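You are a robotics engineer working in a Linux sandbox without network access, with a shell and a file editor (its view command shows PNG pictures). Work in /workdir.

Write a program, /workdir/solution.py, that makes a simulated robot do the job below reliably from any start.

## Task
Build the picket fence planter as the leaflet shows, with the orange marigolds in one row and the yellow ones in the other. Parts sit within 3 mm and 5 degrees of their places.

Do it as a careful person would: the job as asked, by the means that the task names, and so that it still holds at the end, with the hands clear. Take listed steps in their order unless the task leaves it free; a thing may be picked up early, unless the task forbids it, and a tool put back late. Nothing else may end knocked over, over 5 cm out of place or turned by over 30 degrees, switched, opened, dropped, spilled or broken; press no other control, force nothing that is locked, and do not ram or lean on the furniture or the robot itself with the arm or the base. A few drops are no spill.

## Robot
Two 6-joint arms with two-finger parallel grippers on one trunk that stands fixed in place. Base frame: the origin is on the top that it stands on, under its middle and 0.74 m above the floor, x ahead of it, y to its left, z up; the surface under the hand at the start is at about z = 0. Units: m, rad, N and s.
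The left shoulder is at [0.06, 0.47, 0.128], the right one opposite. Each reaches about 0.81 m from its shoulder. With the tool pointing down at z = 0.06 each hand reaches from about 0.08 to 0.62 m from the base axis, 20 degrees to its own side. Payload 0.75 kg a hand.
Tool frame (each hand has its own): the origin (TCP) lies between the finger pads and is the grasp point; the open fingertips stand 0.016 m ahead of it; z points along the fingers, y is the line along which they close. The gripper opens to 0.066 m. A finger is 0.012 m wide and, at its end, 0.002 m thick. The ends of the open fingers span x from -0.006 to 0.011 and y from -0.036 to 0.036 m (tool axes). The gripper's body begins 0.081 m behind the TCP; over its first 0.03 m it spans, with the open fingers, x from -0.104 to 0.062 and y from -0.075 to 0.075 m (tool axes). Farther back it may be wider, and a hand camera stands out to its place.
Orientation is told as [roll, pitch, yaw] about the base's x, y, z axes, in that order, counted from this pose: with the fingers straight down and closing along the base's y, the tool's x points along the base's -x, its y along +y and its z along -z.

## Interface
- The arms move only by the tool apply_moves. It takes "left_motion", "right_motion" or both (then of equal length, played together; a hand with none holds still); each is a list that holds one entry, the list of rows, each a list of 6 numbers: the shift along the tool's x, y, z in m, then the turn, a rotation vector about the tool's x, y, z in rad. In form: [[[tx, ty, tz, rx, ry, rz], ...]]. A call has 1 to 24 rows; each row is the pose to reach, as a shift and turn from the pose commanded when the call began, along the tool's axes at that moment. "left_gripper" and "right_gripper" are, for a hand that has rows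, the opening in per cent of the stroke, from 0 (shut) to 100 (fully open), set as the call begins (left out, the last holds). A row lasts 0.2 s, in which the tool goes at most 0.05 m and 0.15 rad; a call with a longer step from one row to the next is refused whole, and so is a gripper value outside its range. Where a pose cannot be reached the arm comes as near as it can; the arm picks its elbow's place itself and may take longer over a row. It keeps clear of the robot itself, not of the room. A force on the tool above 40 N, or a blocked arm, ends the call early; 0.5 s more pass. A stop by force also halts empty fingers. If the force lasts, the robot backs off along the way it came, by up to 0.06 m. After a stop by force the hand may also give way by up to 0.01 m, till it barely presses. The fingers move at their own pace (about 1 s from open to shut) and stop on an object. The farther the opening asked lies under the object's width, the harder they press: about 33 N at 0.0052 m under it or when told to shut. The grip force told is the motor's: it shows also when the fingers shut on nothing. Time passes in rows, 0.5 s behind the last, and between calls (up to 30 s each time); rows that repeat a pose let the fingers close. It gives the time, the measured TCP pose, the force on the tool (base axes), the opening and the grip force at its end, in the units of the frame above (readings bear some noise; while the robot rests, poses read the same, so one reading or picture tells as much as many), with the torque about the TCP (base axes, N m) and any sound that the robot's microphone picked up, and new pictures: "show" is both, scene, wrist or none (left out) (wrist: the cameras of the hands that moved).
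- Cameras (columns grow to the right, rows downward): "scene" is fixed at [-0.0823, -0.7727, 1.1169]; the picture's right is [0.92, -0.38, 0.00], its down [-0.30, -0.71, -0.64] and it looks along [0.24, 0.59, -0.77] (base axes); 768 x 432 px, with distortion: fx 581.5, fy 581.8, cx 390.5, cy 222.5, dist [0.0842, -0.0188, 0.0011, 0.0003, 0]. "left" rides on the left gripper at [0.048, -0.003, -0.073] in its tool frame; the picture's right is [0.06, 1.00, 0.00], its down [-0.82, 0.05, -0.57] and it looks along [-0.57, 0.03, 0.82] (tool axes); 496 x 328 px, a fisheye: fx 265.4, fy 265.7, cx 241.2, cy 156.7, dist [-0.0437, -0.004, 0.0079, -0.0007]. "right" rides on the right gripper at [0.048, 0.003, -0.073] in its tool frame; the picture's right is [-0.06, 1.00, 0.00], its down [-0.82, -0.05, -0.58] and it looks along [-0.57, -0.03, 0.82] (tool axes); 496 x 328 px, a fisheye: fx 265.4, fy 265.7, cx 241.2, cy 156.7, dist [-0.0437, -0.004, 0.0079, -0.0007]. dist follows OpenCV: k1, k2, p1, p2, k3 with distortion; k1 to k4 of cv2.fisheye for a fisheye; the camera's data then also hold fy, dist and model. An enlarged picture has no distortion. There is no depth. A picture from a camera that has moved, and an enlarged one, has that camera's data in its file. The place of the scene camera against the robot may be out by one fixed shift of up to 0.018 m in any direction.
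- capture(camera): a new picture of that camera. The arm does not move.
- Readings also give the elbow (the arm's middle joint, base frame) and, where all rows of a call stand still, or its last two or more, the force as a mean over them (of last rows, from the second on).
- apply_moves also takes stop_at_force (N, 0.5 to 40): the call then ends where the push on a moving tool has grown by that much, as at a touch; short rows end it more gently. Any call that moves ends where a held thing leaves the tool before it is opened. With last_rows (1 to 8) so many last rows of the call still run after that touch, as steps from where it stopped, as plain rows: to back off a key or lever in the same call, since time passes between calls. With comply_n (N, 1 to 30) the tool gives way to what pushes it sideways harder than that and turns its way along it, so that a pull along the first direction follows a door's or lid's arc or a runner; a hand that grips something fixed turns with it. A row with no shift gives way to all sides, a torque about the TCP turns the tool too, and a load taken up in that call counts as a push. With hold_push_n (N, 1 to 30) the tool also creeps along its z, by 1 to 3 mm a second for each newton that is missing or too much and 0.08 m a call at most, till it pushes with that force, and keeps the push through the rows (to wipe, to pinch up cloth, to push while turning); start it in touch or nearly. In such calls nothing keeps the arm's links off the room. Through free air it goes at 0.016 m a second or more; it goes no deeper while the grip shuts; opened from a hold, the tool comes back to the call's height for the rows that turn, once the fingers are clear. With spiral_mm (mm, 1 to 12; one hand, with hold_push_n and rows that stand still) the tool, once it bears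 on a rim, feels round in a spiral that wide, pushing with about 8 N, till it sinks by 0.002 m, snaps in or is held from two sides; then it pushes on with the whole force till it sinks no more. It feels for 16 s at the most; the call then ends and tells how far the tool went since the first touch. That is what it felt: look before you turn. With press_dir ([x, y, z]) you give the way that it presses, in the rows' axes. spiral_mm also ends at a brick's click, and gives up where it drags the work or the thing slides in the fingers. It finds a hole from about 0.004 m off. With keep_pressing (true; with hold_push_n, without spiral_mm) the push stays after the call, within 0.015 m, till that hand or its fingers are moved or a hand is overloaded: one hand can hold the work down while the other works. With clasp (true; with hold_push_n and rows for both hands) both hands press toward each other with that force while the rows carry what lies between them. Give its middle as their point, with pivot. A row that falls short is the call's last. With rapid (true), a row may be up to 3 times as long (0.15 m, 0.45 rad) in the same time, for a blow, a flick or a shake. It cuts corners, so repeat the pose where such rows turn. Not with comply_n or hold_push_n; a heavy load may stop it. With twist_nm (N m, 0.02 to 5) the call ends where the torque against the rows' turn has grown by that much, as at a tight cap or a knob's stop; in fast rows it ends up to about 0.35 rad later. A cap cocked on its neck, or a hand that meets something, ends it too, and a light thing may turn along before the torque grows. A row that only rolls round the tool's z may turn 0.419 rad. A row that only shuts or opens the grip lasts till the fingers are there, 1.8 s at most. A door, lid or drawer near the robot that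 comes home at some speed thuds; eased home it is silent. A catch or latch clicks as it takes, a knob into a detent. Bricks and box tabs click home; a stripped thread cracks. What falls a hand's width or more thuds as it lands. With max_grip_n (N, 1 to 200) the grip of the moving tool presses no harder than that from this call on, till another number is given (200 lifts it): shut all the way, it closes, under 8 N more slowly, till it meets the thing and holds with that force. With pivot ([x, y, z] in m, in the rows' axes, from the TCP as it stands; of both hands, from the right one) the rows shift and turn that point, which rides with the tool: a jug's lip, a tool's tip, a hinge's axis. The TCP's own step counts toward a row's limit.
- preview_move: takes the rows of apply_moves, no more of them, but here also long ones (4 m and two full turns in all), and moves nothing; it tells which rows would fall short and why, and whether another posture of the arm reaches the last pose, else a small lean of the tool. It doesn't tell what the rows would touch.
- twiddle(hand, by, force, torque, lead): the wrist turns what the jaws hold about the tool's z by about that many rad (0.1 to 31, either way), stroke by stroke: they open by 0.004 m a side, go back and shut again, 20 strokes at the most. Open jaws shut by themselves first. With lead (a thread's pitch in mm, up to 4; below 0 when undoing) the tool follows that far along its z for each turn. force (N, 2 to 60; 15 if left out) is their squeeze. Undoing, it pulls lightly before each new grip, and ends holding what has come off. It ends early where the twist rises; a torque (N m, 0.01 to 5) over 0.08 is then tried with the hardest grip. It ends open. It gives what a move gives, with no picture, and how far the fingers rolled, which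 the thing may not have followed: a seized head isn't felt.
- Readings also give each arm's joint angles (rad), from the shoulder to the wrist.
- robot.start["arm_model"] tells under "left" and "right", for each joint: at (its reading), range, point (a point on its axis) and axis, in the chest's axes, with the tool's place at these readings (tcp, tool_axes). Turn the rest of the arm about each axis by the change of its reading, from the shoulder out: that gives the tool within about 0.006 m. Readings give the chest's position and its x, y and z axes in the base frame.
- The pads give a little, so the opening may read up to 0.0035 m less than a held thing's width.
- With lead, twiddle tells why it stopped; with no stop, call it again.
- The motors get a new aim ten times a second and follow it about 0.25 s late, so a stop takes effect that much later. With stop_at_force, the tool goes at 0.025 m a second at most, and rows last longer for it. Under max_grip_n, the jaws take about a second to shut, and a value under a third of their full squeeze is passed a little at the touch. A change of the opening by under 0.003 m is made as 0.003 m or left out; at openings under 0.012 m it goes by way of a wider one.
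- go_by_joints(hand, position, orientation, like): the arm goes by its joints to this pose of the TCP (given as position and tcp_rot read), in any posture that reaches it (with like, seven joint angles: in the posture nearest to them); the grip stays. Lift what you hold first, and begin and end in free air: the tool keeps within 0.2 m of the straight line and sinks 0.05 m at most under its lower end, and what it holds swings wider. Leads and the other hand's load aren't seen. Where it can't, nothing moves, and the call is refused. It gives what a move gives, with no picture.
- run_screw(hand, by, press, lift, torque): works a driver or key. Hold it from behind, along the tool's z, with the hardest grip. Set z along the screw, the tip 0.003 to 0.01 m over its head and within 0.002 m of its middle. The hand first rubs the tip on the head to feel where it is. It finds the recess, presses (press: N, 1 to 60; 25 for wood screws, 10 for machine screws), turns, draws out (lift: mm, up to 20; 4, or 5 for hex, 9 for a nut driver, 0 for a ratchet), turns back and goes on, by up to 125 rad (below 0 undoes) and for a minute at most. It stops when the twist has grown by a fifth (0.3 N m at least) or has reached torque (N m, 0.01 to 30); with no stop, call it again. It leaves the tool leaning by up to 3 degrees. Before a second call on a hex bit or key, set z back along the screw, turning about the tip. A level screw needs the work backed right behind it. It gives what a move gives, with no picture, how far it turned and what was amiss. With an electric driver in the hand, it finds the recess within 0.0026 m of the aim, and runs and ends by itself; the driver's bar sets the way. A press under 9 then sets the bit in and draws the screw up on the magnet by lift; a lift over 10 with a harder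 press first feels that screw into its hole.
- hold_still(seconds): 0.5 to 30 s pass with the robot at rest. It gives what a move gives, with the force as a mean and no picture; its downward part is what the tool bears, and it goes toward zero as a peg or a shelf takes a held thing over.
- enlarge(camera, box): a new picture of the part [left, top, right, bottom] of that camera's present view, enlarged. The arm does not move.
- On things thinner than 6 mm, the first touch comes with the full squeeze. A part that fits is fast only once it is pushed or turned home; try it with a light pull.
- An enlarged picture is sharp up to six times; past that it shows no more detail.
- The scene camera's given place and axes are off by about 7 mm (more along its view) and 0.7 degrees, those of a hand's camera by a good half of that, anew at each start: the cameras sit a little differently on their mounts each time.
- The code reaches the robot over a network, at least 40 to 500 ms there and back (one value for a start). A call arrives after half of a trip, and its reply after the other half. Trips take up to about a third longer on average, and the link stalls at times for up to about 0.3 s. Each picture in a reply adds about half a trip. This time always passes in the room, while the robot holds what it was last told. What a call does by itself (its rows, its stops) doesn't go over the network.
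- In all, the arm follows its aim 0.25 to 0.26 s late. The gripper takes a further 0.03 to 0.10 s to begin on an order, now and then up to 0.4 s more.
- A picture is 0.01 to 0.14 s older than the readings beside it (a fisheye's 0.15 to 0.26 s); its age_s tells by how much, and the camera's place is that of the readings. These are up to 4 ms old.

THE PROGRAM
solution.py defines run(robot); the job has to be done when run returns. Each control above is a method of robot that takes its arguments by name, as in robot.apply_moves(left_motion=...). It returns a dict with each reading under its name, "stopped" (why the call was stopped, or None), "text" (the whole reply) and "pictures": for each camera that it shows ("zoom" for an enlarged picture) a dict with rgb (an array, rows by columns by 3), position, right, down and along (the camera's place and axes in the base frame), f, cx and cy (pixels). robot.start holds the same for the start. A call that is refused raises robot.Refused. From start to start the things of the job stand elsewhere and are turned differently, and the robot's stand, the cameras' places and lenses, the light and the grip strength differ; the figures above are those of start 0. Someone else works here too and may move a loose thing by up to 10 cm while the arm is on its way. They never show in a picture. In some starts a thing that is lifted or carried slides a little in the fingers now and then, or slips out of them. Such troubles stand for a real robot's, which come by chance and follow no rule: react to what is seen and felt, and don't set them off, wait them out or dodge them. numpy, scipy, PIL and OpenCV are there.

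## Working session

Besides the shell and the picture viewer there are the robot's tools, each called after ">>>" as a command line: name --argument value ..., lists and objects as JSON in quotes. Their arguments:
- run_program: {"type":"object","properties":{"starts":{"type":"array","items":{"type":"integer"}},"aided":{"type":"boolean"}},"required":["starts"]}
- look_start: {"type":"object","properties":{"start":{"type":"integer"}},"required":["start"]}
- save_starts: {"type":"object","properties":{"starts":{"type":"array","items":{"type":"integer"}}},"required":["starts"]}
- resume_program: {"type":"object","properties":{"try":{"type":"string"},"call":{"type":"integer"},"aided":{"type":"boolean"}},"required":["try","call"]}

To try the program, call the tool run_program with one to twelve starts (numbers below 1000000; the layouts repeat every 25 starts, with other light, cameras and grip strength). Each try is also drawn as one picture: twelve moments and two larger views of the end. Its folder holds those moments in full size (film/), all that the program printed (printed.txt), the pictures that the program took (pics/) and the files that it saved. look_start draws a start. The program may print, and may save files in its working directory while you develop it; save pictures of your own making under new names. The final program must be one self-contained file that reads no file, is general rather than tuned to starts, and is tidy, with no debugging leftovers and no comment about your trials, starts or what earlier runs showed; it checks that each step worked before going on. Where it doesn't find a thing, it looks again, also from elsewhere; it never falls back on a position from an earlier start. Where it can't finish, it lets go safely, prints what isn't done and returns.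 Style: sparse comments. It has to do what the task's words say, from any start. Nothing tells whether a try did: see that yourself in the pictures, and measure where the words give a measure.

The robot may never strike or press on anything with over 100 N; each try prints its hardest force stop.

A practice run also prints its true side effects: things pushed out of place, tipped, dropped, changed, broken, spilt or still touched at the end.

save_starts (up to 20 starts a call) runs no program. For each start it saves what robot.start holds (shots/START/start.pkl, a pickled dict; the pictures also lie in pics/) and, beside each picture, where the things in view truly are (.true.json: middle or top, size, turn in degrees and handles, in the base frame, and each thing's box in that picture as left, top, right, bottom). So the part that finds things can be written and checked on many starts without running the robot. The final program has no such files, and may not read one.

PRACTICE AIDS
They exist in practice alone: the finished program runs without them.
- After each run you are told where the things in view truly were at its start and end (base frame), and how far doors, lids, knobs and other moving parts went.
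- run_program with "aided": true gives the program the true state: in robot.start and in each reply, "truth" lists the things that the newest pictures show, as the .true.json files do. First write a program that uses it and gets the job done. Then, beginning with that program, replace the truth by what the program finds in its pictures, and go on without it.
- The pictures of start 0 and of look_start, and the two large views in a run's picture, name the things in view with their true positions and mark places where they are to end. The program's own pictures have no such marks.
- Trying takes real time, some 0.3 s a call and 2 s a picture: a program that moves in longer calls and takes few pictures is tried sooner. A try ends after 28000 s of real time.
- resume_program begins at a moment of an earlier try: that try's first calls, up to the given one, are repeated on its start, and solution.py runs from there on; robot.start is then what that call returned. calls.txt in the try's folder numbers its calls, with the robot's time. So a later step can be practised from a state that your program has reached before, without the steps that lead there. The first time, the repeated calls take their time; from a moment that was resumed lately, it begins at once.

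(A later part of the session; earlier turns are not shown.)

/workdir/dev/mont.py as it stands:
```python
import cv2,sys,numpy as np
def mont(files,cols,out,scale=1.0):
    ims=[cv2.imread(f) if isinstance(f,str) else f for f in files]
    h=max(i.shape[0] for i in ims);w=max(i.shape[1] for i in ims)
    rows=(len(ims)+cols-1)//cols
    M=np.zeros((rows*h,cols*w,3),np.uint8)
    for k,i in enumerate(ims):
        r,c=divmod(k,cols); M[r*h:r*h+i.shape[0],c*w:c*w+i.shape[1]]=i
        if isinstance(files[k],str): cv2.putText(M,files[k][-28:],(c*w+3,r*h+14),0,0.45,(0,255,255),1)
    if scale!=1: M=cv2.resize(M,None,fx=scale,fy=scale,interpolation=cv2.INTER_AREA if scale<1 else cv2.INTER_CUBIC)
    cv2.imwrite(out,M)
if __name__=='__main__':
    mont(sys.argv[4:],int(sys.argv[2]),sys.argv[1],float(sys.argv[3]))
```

```bash
cd /workdir; grep -h "FINAL" runs/025_start*/dbg.txt | cut -c1-250 | head -50; grep -n "HOLE_PLAY\|HOLE_SLOPE\|OVERRUN\|JAW_PLAY\|JAW_STEP\|MOST_NUDGES\|FEATHER" src/*.py | head -20; grep LEAN runs/055_start245/dbg.txt | cut -c1-220; cat dev/m2.py
```

```text
1523 c906 FINAL 3[ 6.1 -1.7] 4[-4.8  0.6] 5[-5.1  0.6] true 3[ 3.  -1.4]3 4[-2.7  0.5]3 5[-2.7 -1. ]3
1525 c921 FINAL 0[6.7 0.6] 1[-3.4 -1.3] 2[-4.2  2.1] true 0[2.2 0.6]3 1[-2.2 -1.1]3 2[-3.1  0.9]3
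1543 c855 FINAL 0[ 4.6 -2. ] 1[ 4.6 -0.4] 2[ 4.6 -2.5] true 0[ 2.8 -0.6]3 1[2.8 0.2]3 2[ 2.8 -0.9]3
1325 c843 FINAL 0[ 6. -1.] 1[ 4.7 -0.9] 2[ 6.1 -0.9] true 0[ 2.5 -0.5]3 1[ 1.5 -0.5]2 2[ 2.5 -0.5]3
1680 c922 FINAL 3[-6.  -1.3] 4[-5.7  0.8] 5[-6.3  1.6] true 3[-3.1 -1.5]3 4[-2.1  1. ]3 5[-3.1  1.2]3
1423 c891 FINAL 0[-5.7  1. ] 1[-1.1 -6.4] 2[5.5 1. ] true 0[-1.5  0.5]3 1[ 0.5 -2.5]3 2[3.5 1.5]3
1278 c833 FINAL 0[ 5.8 -2.6] 1[-5.2  2.1] 2[-4.8  2.3] true 0[ 2.7 -1.8]3 1[-2.9  1.8]3 2[-2.4  0.9]3
1489 c844 FINAL 3[-6.   1.8] 4[-5.8 -1.1] 5[ 4.9 -0.6] true 3[-3.5  0.5]3 4[-2.5 -1.5]3 5[ 2.5 -0.5]3
src/c_parts.py:5:HOLE_RADIUS, HOLE_PLAY, HOLE_SLOPE = 3 * MM, 0.9 * MM, 0.056
src/c_parts.py:9:GENTLE, FEATHER = 15, 3
src/g_plan.py:13:JAW_PLAY, JAW_STEP, OVERRUN = 1.5 * MM, 3.2 * MM, 1.1 * MM
src/g_plan.py:14:TOLERANCE, MOST_NUDGES = 3 * MM, 9
src/g_plan.py:199:        self.full, self.lever = HOLE_PLAY + HOLE_SLOPE * height, (flower.kind.hull.middle[2] - BLOCK_TOP) / height
src/g_plan.py:206:        middle = self.lever * head + (1 - self.lever) * HOLE_PLAY * np.sign(head)
src/g_plan.py:218:        to_wall, play = np.sign(self.head[1 - axis]) * self.hole[:3, 1 - axis], JAW_PLAY + rng.uniform(0, JAW_STEP / 2)
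src/g_plan.py:228:                    best = Nudge(cost, arm, self.flower, T, way, way @ push - OVERRUN)
src/g_plan.py:234:        if self.miss < self.leeway or self.flower.nudged >= MOST_NUDGES:
src/h_job.py:408:        for opening in np.arange(STROKE - 2 * JAW_STEP, 2 * Stalk.BALL[0], -JAW_STEP):
src/h_job.py:409:            arm.jaws(opening, FEATHER)
1259 c720 LEAN O3(-5.5,-5.9|0.5,-0.1)3.85 O4(5.1,5.4|0.5,0.2)4.05 O5(5.5,5.1|0.5,0.6)4.33 Y0(-4.0,2.7|0.2,0.7)2.78 Y1(3.5,-4.4|0.2,0.4)2.60 Y2(0.6,-4.2|0.2,0.0)2.15
1309 c757 LEAN O3(-5.6,-5.7|0.3,-0.2)3.78 O4(-1.1,5.7|0.3,0.1)2.88 O5(5.8,5.4|0.3,0.3)4.24 Y0(-4.0,3.1|0.2,0.5)2.66 Y1(3.3,-4.1|0.2,0.2)2.53 Y2(0.8,-4.0|0.2,-0.0)2.16
1374 c800 LEAN O3(-5.1,-5.9|0.3,-0.2)3.72 O4(-1.0,5.6|0.3,0.1)2.88 O5(-2.9,5.0|0.3,0.5)3.24 Y0(-3.8,3.2|0.1,0.7)2.90 Y1(3.8,-4.1|0.1,0.3)2.62 Y2(3.3,-4.0|0.1,-0.1)2.58
1427 c837 LEAN O3(-5.2,-5.8|0.4,-0.3)3.74 O4(-1.0,5.9|0.4,0.1)2.95 O5(-2.9,5.2|0.4,0.5)3.28 Y0(-4.0,-2.5|0.1,0.7)2.35 Y1(3.5,-4.1|0.1,0.3)2.57 Y2(3.2,-4.1|0.1,-0.1)2.64
1480 c872 LEAN O3(3.1,-5.9|0.3,-0.3)3.74 O4(-0.6,5.9|0.3,0.0)2.90 O5(-2.7,5.4|0.3,0.4)3.24 Y0(-3.7,-2.9|0.1,0.6)2.34 Y1(3.6,-4.1|0.1,0.2)2.59 Y2(3.3,-4.0|0.1,-0.1)2.68
1536 c910 LEAN O3(3.0,-6.2|0.5,-0.3)3.73 O4(-1.2,5.5|0.5,0.1)2.82 O5(-3.2,-1.4|0.5,0.4)2.09 Y0(-4.1,-2.6|0.2,0.6)2.40 Y1(3.6,-4.2|0.2,0.3)2.60 Y2(3.2,-4.1|0.2,-0.1)2.71
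1586 c950 LEAN O3(3.5,3.5|0.2,0.0)2.81 O4(-1.1,5.8|0.2,0.3)3.17 O5(-3.4,-1.3|0.2,0.7)2.12 Y0(-4.5,-3.2|0.0,0.8)2.55 Y1(3.7,-4.6|0.0,0.5)2.65 Y2(3.4,-4.4|0.0,0.2)2.59
1633 c986 LEAN O3(-2.4,3.5|0.4,-0.3)2.40 O4(-1.0,5.9|0.4,0.1)2.94 O5(-3.0,-1.0|0.4,0.6)1.92 Y0(-3.6,-2.6|0.1,0.8)2.28 Y1(3.8,-4.1|0.1,0.3)2.63 Y2(3.4,-4.0|0.1,-0.1)2.65
1676 c1021 LEAN O3(-2.5,3.9|0.4,-0.2)2.53 O4(-1.2,-2.7|0.4,0.2)1.88 O5(-3.2,-1.2|0.4,0.5)2.04 Y0(-4.2,-2.8|0.1,0.7)2.43 Y1(3.6,-4.2|0.1,0.4)2.62 Y2(3.1,-3.9|0.1,-0.0)2.54
1701 c1031 LEAN O3(-2.5,3.8|0.4,-0.2)2.50 O4(-1.2,-2.9|0.4,0.2)1.94 O5(-3.5,-1.0|0.4,0.6)2.09 Y0(-3.9,-2.8|0.1,0.8)2.37 Y1(3.3,-4.1|0.1,0.4)2.53 Y2(3.2,-4.2|0.1,0.0)2.56
"""16-view measure of a DEV try; end.pkl only seeds the fits."""
from endfit import *
np.set_printoptions(precision=1,suppress=True)
def seed(d):
    S=pickle.load(open(d+'/end.pkl','rb'));T=S['things'];B=nearest(T[2],HALF_TURNS,T[0])
    F=np.array([place(t,z*EZ) for t,z in zip(T[-6:],[.07]*3+[.055]*3)])
    j=lambda a:' '.join(map(str,np.ravel(a)/MM))
    return (j([B[:2,3]]*6),0,yaw_of(B)/DEG,j(F)),[c for h in ('left','right') for c in [View(loadpic(d+'/pics/000_%s.png'%h)).table_colour()]*8]
def report(s,r):
    O=sorted(r[0],key=lambda o:(-o['o'],o['h']))
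    print(s,'views %d'%sum(x>.45 for x in r[1]),'block',r[2][[0,1,5]],'MAX hole %.2f base %.2f tilt %.1f |'%tuple(max(norm(o[k]) for o in O) for k in('blk','base','slope')),' '.join('%s%d %.2f/%.2f'%('OY'[not o['o']],o['h'],norm(o['blk']),norm(o['base'])) for o in O),flush=True)
if __name__=='__main__':
  for s in sys.argv[2:]:
    d='/workdir/runs/%s_start%s'%(sys.argv[1],s);row,casts=seed(d)
    r=measure(d,row,slice(-16,None),casts=casts);pickle.dump(r,open('/tmp/ar%s.pkl'%s,'wb'));report(s,r)
```

```bash
cd /workdir; sed -n 715,735p runs/055_start247/dbg.txt | cut -c1-210; echo ...; sed -n 812,830p runs/055_start247/dbg.txt | cut -c1-210; echo ...; sed -n 948,968p runs/055_start231/dbg.txt | cut -c1-210
```

```text
1556 c870      steer settle z 134.8 [-1.5  1.  -0.5] [  1.  -8.   7.   3.  -9. -14.] [10. -6.] [21. 12.  9.  5.]
1557 c871      steer settle z 134.8 [-0.5  1.6  2.2] [ -1.  -7.  10.   3.  -9. -15.] [10. -8.] [21. 12.  8.  5.]
1558 c872      steer settle z 134.8 [-1.  -0.  -1.1] [ -2.  -6.   7.   3.  -8. -13.] [5. 5.] [21. 12.  8.  5.]
1559 c873      steer settle z 134.8 [0.7 0.7 2.4] [ -2.  -9.  12.   2. -11. -12.] [ 6. -8.] [21. 12.  8.  5.]
1561 c876 jaws -> right gap 60.5 cpu 0.0
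1563 c878 jaws -> right gap 56.4 cpu 0.0
1564 c880 jaws -> right gap 52.4 cpu 0.0
1566 c882 jaws -> right gap 48.3 cpu 0.0
1567 c884 jaws -> right gap 48.3 cpu 0.0
1568 c886 jaws -> right gap 44.3 cpu 0.0
1570 c888 jaws -> right gap 40.5 cpu 0.0
1570 c889 TROUBLE the orange marigold is not where it was ['finish', '_n', 'nudge', '_h', 'head_shift']
1571 c890      steer glide z 143.8 [ 0.7 -0.5 -3.2] [ -2.  -8.  10.   2.  -7. -12.] [-27.  -9.] [21. 12.  8.  5.]
1572 c891      steer glide z 150.0 [ 1.2 -0.2 -2.4] [ -2.  -9.  10.   2.  -4. -11.] [-23.  -8.] [21. 12.  8.  5.]
1573 c892      steer glide z 156.3 [ 0.5 -0.5 -1.2] [ -2. -12.  12.   1.  -5. -10.] [-21.  -9.] [21. 12.  8.  5.]
1574 c893      steer glide z 162.6 [ 0.2 -0.6 -1. ] [ -3. -15.  14.   0.  -7.  -8.] [-21.  -8.] [21. 12.  8.  5.]
1575 c894      steer glide z 168.8 [ 0.3 -0.7 -2.1] [ -2. -14.  14.  -1.  -7.  -7.] [-26. -10.] [21. 12.  8.  5.]
1577 c895 jaws -> right gap 65.9 cpu 0.0
1580 c897   mark base sh 0.51 n 482 [-0.2 -0.7  0.5 -6.2 -3.8  1.8] 
1585 c899   mark base sh 0.66 n 536 [ 0.7  0.3  0.4  2.7 -2.   1.1] 
1588 c901   mark base sh 0.61 n 543 [ 0.2  0.1  0.3 -1.  -1.2 -0.6] 
...
1729 c987      steer settle z 159.9 [ 1.8  0.2 -2.6] [  1.  -9.  11.   1. -14.  -4.] [14.  7.] [21. 15.  7.  9.]
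1730 c988      steer settle z 159.9 [-0.  -0.1 -2.9] [  1. -14.  17.   3. -17.  -7.] [-19.   0.] [21. 15.  7.  9.]
1732 c989      steer glide z 150.9 [-1.5 -0.9  0.4] [  1. -12.  16.   4. -19.  -8.] [16.  7.] [21. 15.  7.  9.]
1733 c990      steer glide z 141.9 [-1.1 -0.8 -2.8] [  2. -12.  12.   4. -19.  -7.] [15.  8.] [21. 15.  7.  9.]
1734 c991      steer glide z 132.9 [ 0.  -0.1 -0.1] [  3. -11.  12.   4. -20.  -6.] [13.  8.] [21. 15.  7.  9.]
1736 c994 jaws -> right gap 59.9 cpu 0.0
1737 c996 jaws -> right gap 55.9 cpu 0.0
1739 c998 jaws -> right gap 52.1 cpu 0.0
1740 c1000 jaws -> right gap 48.1 cpu 0.0
1741 c1002 jaws -> right gap 48.1 cpu 0.0
1742 c1004 jaws -> right gap 44.0 cpu 0.0
1744 c1006 jaws -> right gap 40.0 cpu 0.0
1744 c1007 TROUBLE the orange marigold is not where it was ['finish', '_n', 'nudge', '_h', 'head_shift']
1745 c1008      steer glide z 142.3 [-1.   0.2 -2.4] [  1. -11.  10.   3. -16.  -3.] [-21.  -9.] [21. 15.  7.  9.]
1746 c1009      steer glide z 152.7 [-0.7 -0.1 -0.7] [  1. -11.   7.   0. -13.  -1.] [-20.  -7.] [21. 15.  7.  9.]
1748 c1010      steer glide z 163.1 [0.2 0.4 0.5] [  0. -10.   8.  -1. -10.   1.] [-23.  -9.] [21. 15.  7.  9.]
1749 c1011      steer glide z 173.5 [ 0.5  0.5 -0.4] [-1. -9. 11. -1. -9.  1.] [-25.  -9.] [21. 15.  7.  9.]
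1750 c1012 jaws -> right gap 65.9 cpu 0.0
1754 c1014   mark base sh 0.62 n 518 [-1.  -0.4 -0.2  2.   1.6 -0.2] 
...
2190 c1142      steer glide z 150.0 [0.3 1.3 0.9] [  7.  -7.  -3.   1. -11.  -9.] [21.  9.] [18. 13.  8.  7.]
2191 c1143      steer glide z 143.5 [0.2 0.2 1.9] [  7.  -8.   0.   3. -14. -14.] [17.  9.] [18. 14.  8.  8.]
2193 c1144      steer glide z 136.9 [-0.4  1.2  2. ] [  6.  -9.   3.   7. -16. -15.] [17.  8.] [18. 15.  8.  8.]
2194 c1145      steer settle z 136.9 [-0.9  1.9  2. ] [  4.  -8.   5.   5. -16. -13.] [10.  7.] [18. 15.  8.  8.]
2195 c1146      steer settle z 136.9 [-1.9  1.3 -1.1] [  2.  -6.   2.   3. -15.  -9.] [-1.  6.] [18. 15.  8.  7.]
2196 c1147      steer settle z 136.9 [0.3 1.4 1.8] [  1.  -4.   4.   2. -12.  -9.] [ 5. -9.] [18. 15.  8.  7.]
2197 c1148      steer settle z 136.9 [ 0.5 -0.3  0.4] [  1.  -8.   9.   3. -14. -11.] [15.  1.] [18. 15.  8.  7.]
2200 c1151 jaws -> right gap 58.8 cpu 0.0
2202 c1153 jaws -> right gap 54.8 cpu 0.0
2204 c1155 jaws -> right gap 53.6 cpu 0.0
2206 c1157 jaws -> right gap 49.6 cpu 0.0
2207 c1159 jaws -> right gap 45.6 cpu 0.0
2210 c1161 jaws -> right gap 44.8 cpu 0.0
2211 c1163 jaws -> right gap 40.8 cpu 0.0
2213 c1165 jaws -> right gap 36.8 cpu 0.0
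2213 c1166 TROUBLE the orange marigold is not where it was ['finish', '_n', 'nudge', '_h', 'head_shift']
2215 c1167      steer glide z 144.5 [ 1.2 -0.3 -1.2] [  1. -12.  13.   2. -17. -14.] [-16. -10.] [18. 15.  8.  7.]
2216 c1168      steer glide z 151.5 [ 1.6  0.2 -6.9] [  1. -16.  17.  -0. -17. -14.] [-21.   3.] [18. 15.  8.  7.]
2218 c1169      steer glide z 158.5 [ 0.6 -0.2 -4. ] [  1. -18.  19.  -1. -15. -13.] [-21.  -5.] [18. 15.  8.  7.]
2219 c1170      steer glide z 165.4 [ 0.4 -1.4 -5.2] [  1. -18.  23.  -2. -18. -15.] [-30. -11.] [18. 15.  8.  7.]
2220 c1171      steer glide z 172.4 [-0.  -0.6 -6. ] [  1. -22.  24.  -1. -19. -15.] [-17.  -8.] [18. 15.  8.  7.]
```

```bash
cd /workdir; grep -n "^ *8[78][0-9]\b" runs/055_start247/calls.txt | cut -c1-160 | head -24; ls runs/055_start247/pics | wc -l; cat dev/pv.py; cat dev/endfit.py
```

```text
870:870 1556.3 s apply_moves
871:871 1557.2 s apply_moves
872:872 1558.1 s apply_moves
873:873 1559.0 s apply_moves
874:874 1559.8 s apply_moves
875:875 1560.0 s enlarge
876:876 1561.1 s apply_moves
877:877 1561.3 s enlarge
878:878 1562.8 s apply_moves
879:879 1562.9 s enlarge
880:880 1564.4 s apply_moves
881:881 1564.5 s enlarge
882:882 1565.5 s apply_moves
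883:883 1565.6 s enlarge
884:884 1566.6 s apply_moves
885:885 1566.8 s enlarge
886:886 1567.9 s apply_moves
887:887 1568.0 s enlarge
888:888 1569.5 s apply_moves
889:889 1569.7 s enlarge
576
import sys,glob,cv2,os
from mont import mont
d,t0,t1=sys.argv[1],float(sys.argv[2]),float(sys.argv[3]);S=int(sys.argv[4]) if len(sys.argv)>4 else 300
d='/workdir/runs/'+d
C=[l.split() for l in open(d+'/calls.txt')];C=[c for c in C if c[3] in('enlarge','capture')]
P=sorted((f for f in glob.glob(d+'/pics/*.png') if not os.path.basename(f).startswith('000')),key=lambda f:int(os.path.basename(f).split('_')[0]))
print(len(C),len(P));I=[]
for c,f in zip(C,P):
    if t0<=float(c[1])<=t1:
        i=cv2.imread(f);i=cv2.resize(i,(S,int(S*i.shape[0]/i.shape[1])),interpolation=cv2.INTER_AREA);cv2.putText(i,'c%s %ss'%(c[0],c[1]),(3,14),0,.45,(0,255,255),1);I.append(i)
mont(I,1500//S,'/workdir/pics/pv.png')
"""Measures the finished planter from the last pictures of a try."""
from lib import *
SEATS=[(LONG,flat(0,y*MM,0,PLATE)) for y in (42,-42)]+[(SHORT,flat(x*MM,0,PI/2,PLATE)) for x in (87,-87)]
WHOLE=Shape([s/MM for s in BASE.shape.solids]+[place(T,s)/MM for k,T in SEATS for s in k.shape.solids])
EYE=pose((.0454,0,-.073),rot(rotvec(np.column_stack([(0,1,0),(-.82,0,-.572),(-.572,0,.82)]))))
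def measure(d,row,n=slice(-4,None),show=None,casts=None):
    p,yb,yk,f=row;P=np.array(p.split(),float).reshape(-1,2)*MM;F=np.array(f.split(),float).reshape(-1,3)*MM
    B=flat(*P[[0,2,3,4,5]].mean(0),yk*DEG);K=pose(PLATE*EZ);fl=[]
    for c in place(inv(B),F):
        k=ORANGE if c[2]>.075 else YELLOW;h=min(range(6),key=lambda i:norm((HOLES[i]-c)[:2]))
        piv=HOLES[h]*(1,1,0)+(PLATE+.018)*EZ;ax=unit(c-piv);fl.append([k,h,pose(piv-.018*ax,swing(EZ,ax))])
    casts=casts or [View(loadpic(d+'/pics/000_left.png')).table_colour()]*99
    files=sorted(glob.glob(d+'/pics/*_zoom.png'),key=lambda f:int(os.path.basename(f).split('_')[0]))[n]
    def sight(v,cam,skip):
        bl=[(fingers_shape(66),cam@inv(EYE),4*MM)]+[(k.hull,T,.8*MM) for i,(k,h,T) in enumerate(fl) if i not in skip]
        if 'p' not in skip: bl+=[(k.hull,T,.8*MM) for k,T in SEATS]
        if 'b' not in skip: bl+=[(BASE.hull,pose(),.8*MM)]
        if 'k' not in skip: bl+=[(BLOCK.hull,K,.8*MM)]
        return Sight(v,cam,bl)
    V=[];sh=[]
    for fn,cast in zip(files,casts):
        v=View(loadpic(fn),cast);c0=inv(B)@v.told;best=None
        for t in range(40):
            cam=c0@twist(rng.normal(size=6)*vec(.004,.004,.004,.035,.035,.03)*(t>0))
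            for sp,re in((vec(.003,.003,.005,.025,.025,.025),16*MM),(vec(.002,.002,.002,.008,.008,.008),5*MM)):
                g=fit_edges([sight(v,cam,['p','b'])],WHOLE,pose(),sp,re,cam);cam=inv(g.pose)@cam
            for _ in range(3):
                g=fit_edges([sight(v,cam,['b'])],BASE.shape,pose(),(3*MM,.02),0);cam=inv(g.pose)@cam
            if best is None or g.share>best[0]: best=(g.share,cam)
            if best[0]>.62 and t>0 or best[0]>.5 and t>8: break
        sh.append(best[0])
        if best[0]>.45: V.append((v,best[1]))
    for _ in range(3):
        g=fit_edges([sight(v,c,['k']) for v,c in V],BLOCK.shape,K,vec(MM,MM,.1*MM,.001,.001,.01),0);K=g.pose
    out=[]
    for it in range(3):
        out=[]
        for i,(k,h,T) in enumerate(fl):
            q=fit_edges([sight(v,c,[i]) for v,c in V],k.shape,T,vec(.7*MM,.7*MM,MM,.02,.02,1e-4),0 if it else 4*MM,pose(.018*EZ));fl[i][2]=q.pose
            mid=place(q.pose,(k.shape.heart+.0135)/2*EZ)
            out.append(dict(o=k is ORANGE,h=h,blk=(place(inv(K),mid)-HOLES[h])[:2]/MM,base=(mid-HOLES[h])[:2]/MM,slope=q.pose[:2,2]/DEG,
                            piv=(place(inv(K)@q.pose,.018*EZ)-HOLES[h])[:2]/MM,truth=(place(inv(B),F[i])-HOLES[h])[:2]/MM,share=q.share))
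    if show: mont([draw(sight(v,c,[*range(6),'b','k']),[(k.shape,T) for k,h,T in fl]+[(BASE.shape,pose()),(BLOCK.shape,K)],r=8) for v,c in V],2,show,1.3)
    return out,sh,untwist(K)*1000,g.share
if __name__=='__main__':
    D=__import__('m'+str(int(sys.argv[1]))).D
    for s in map(int,sys.argv[2:]):
        d='/workdir/runs/%s_start%d'%(sys.argv[1],s);r=measure(d,D[s],slice(-8,None),show='/tmp/ef%d.png'%s);pickle.dump(r,open('/tmp/ef%d.pkl'%s,'wb'))
        print(s,'base shares',np.round(r[1],2),'block',r[2][[0,1,5]].round(1),'%.2f'%r[3])
        for o in sorted(r[0],key=lambda o:-o['o']):
            print('   ','OY'[not o['o']],o['h'],'vs block',o['blk'].round(1),'%.2f'%norm(o['blk']),' vs base %.2f'%norm(o['base']),' tilt',o['slope'].round(1),'%.1f'%norm(o['slope']),' pivot',o['piv'].round(1),' minus truth',(o['base']-o['truth']).round(1),'%.2f'%o['share'],flush=True)
```

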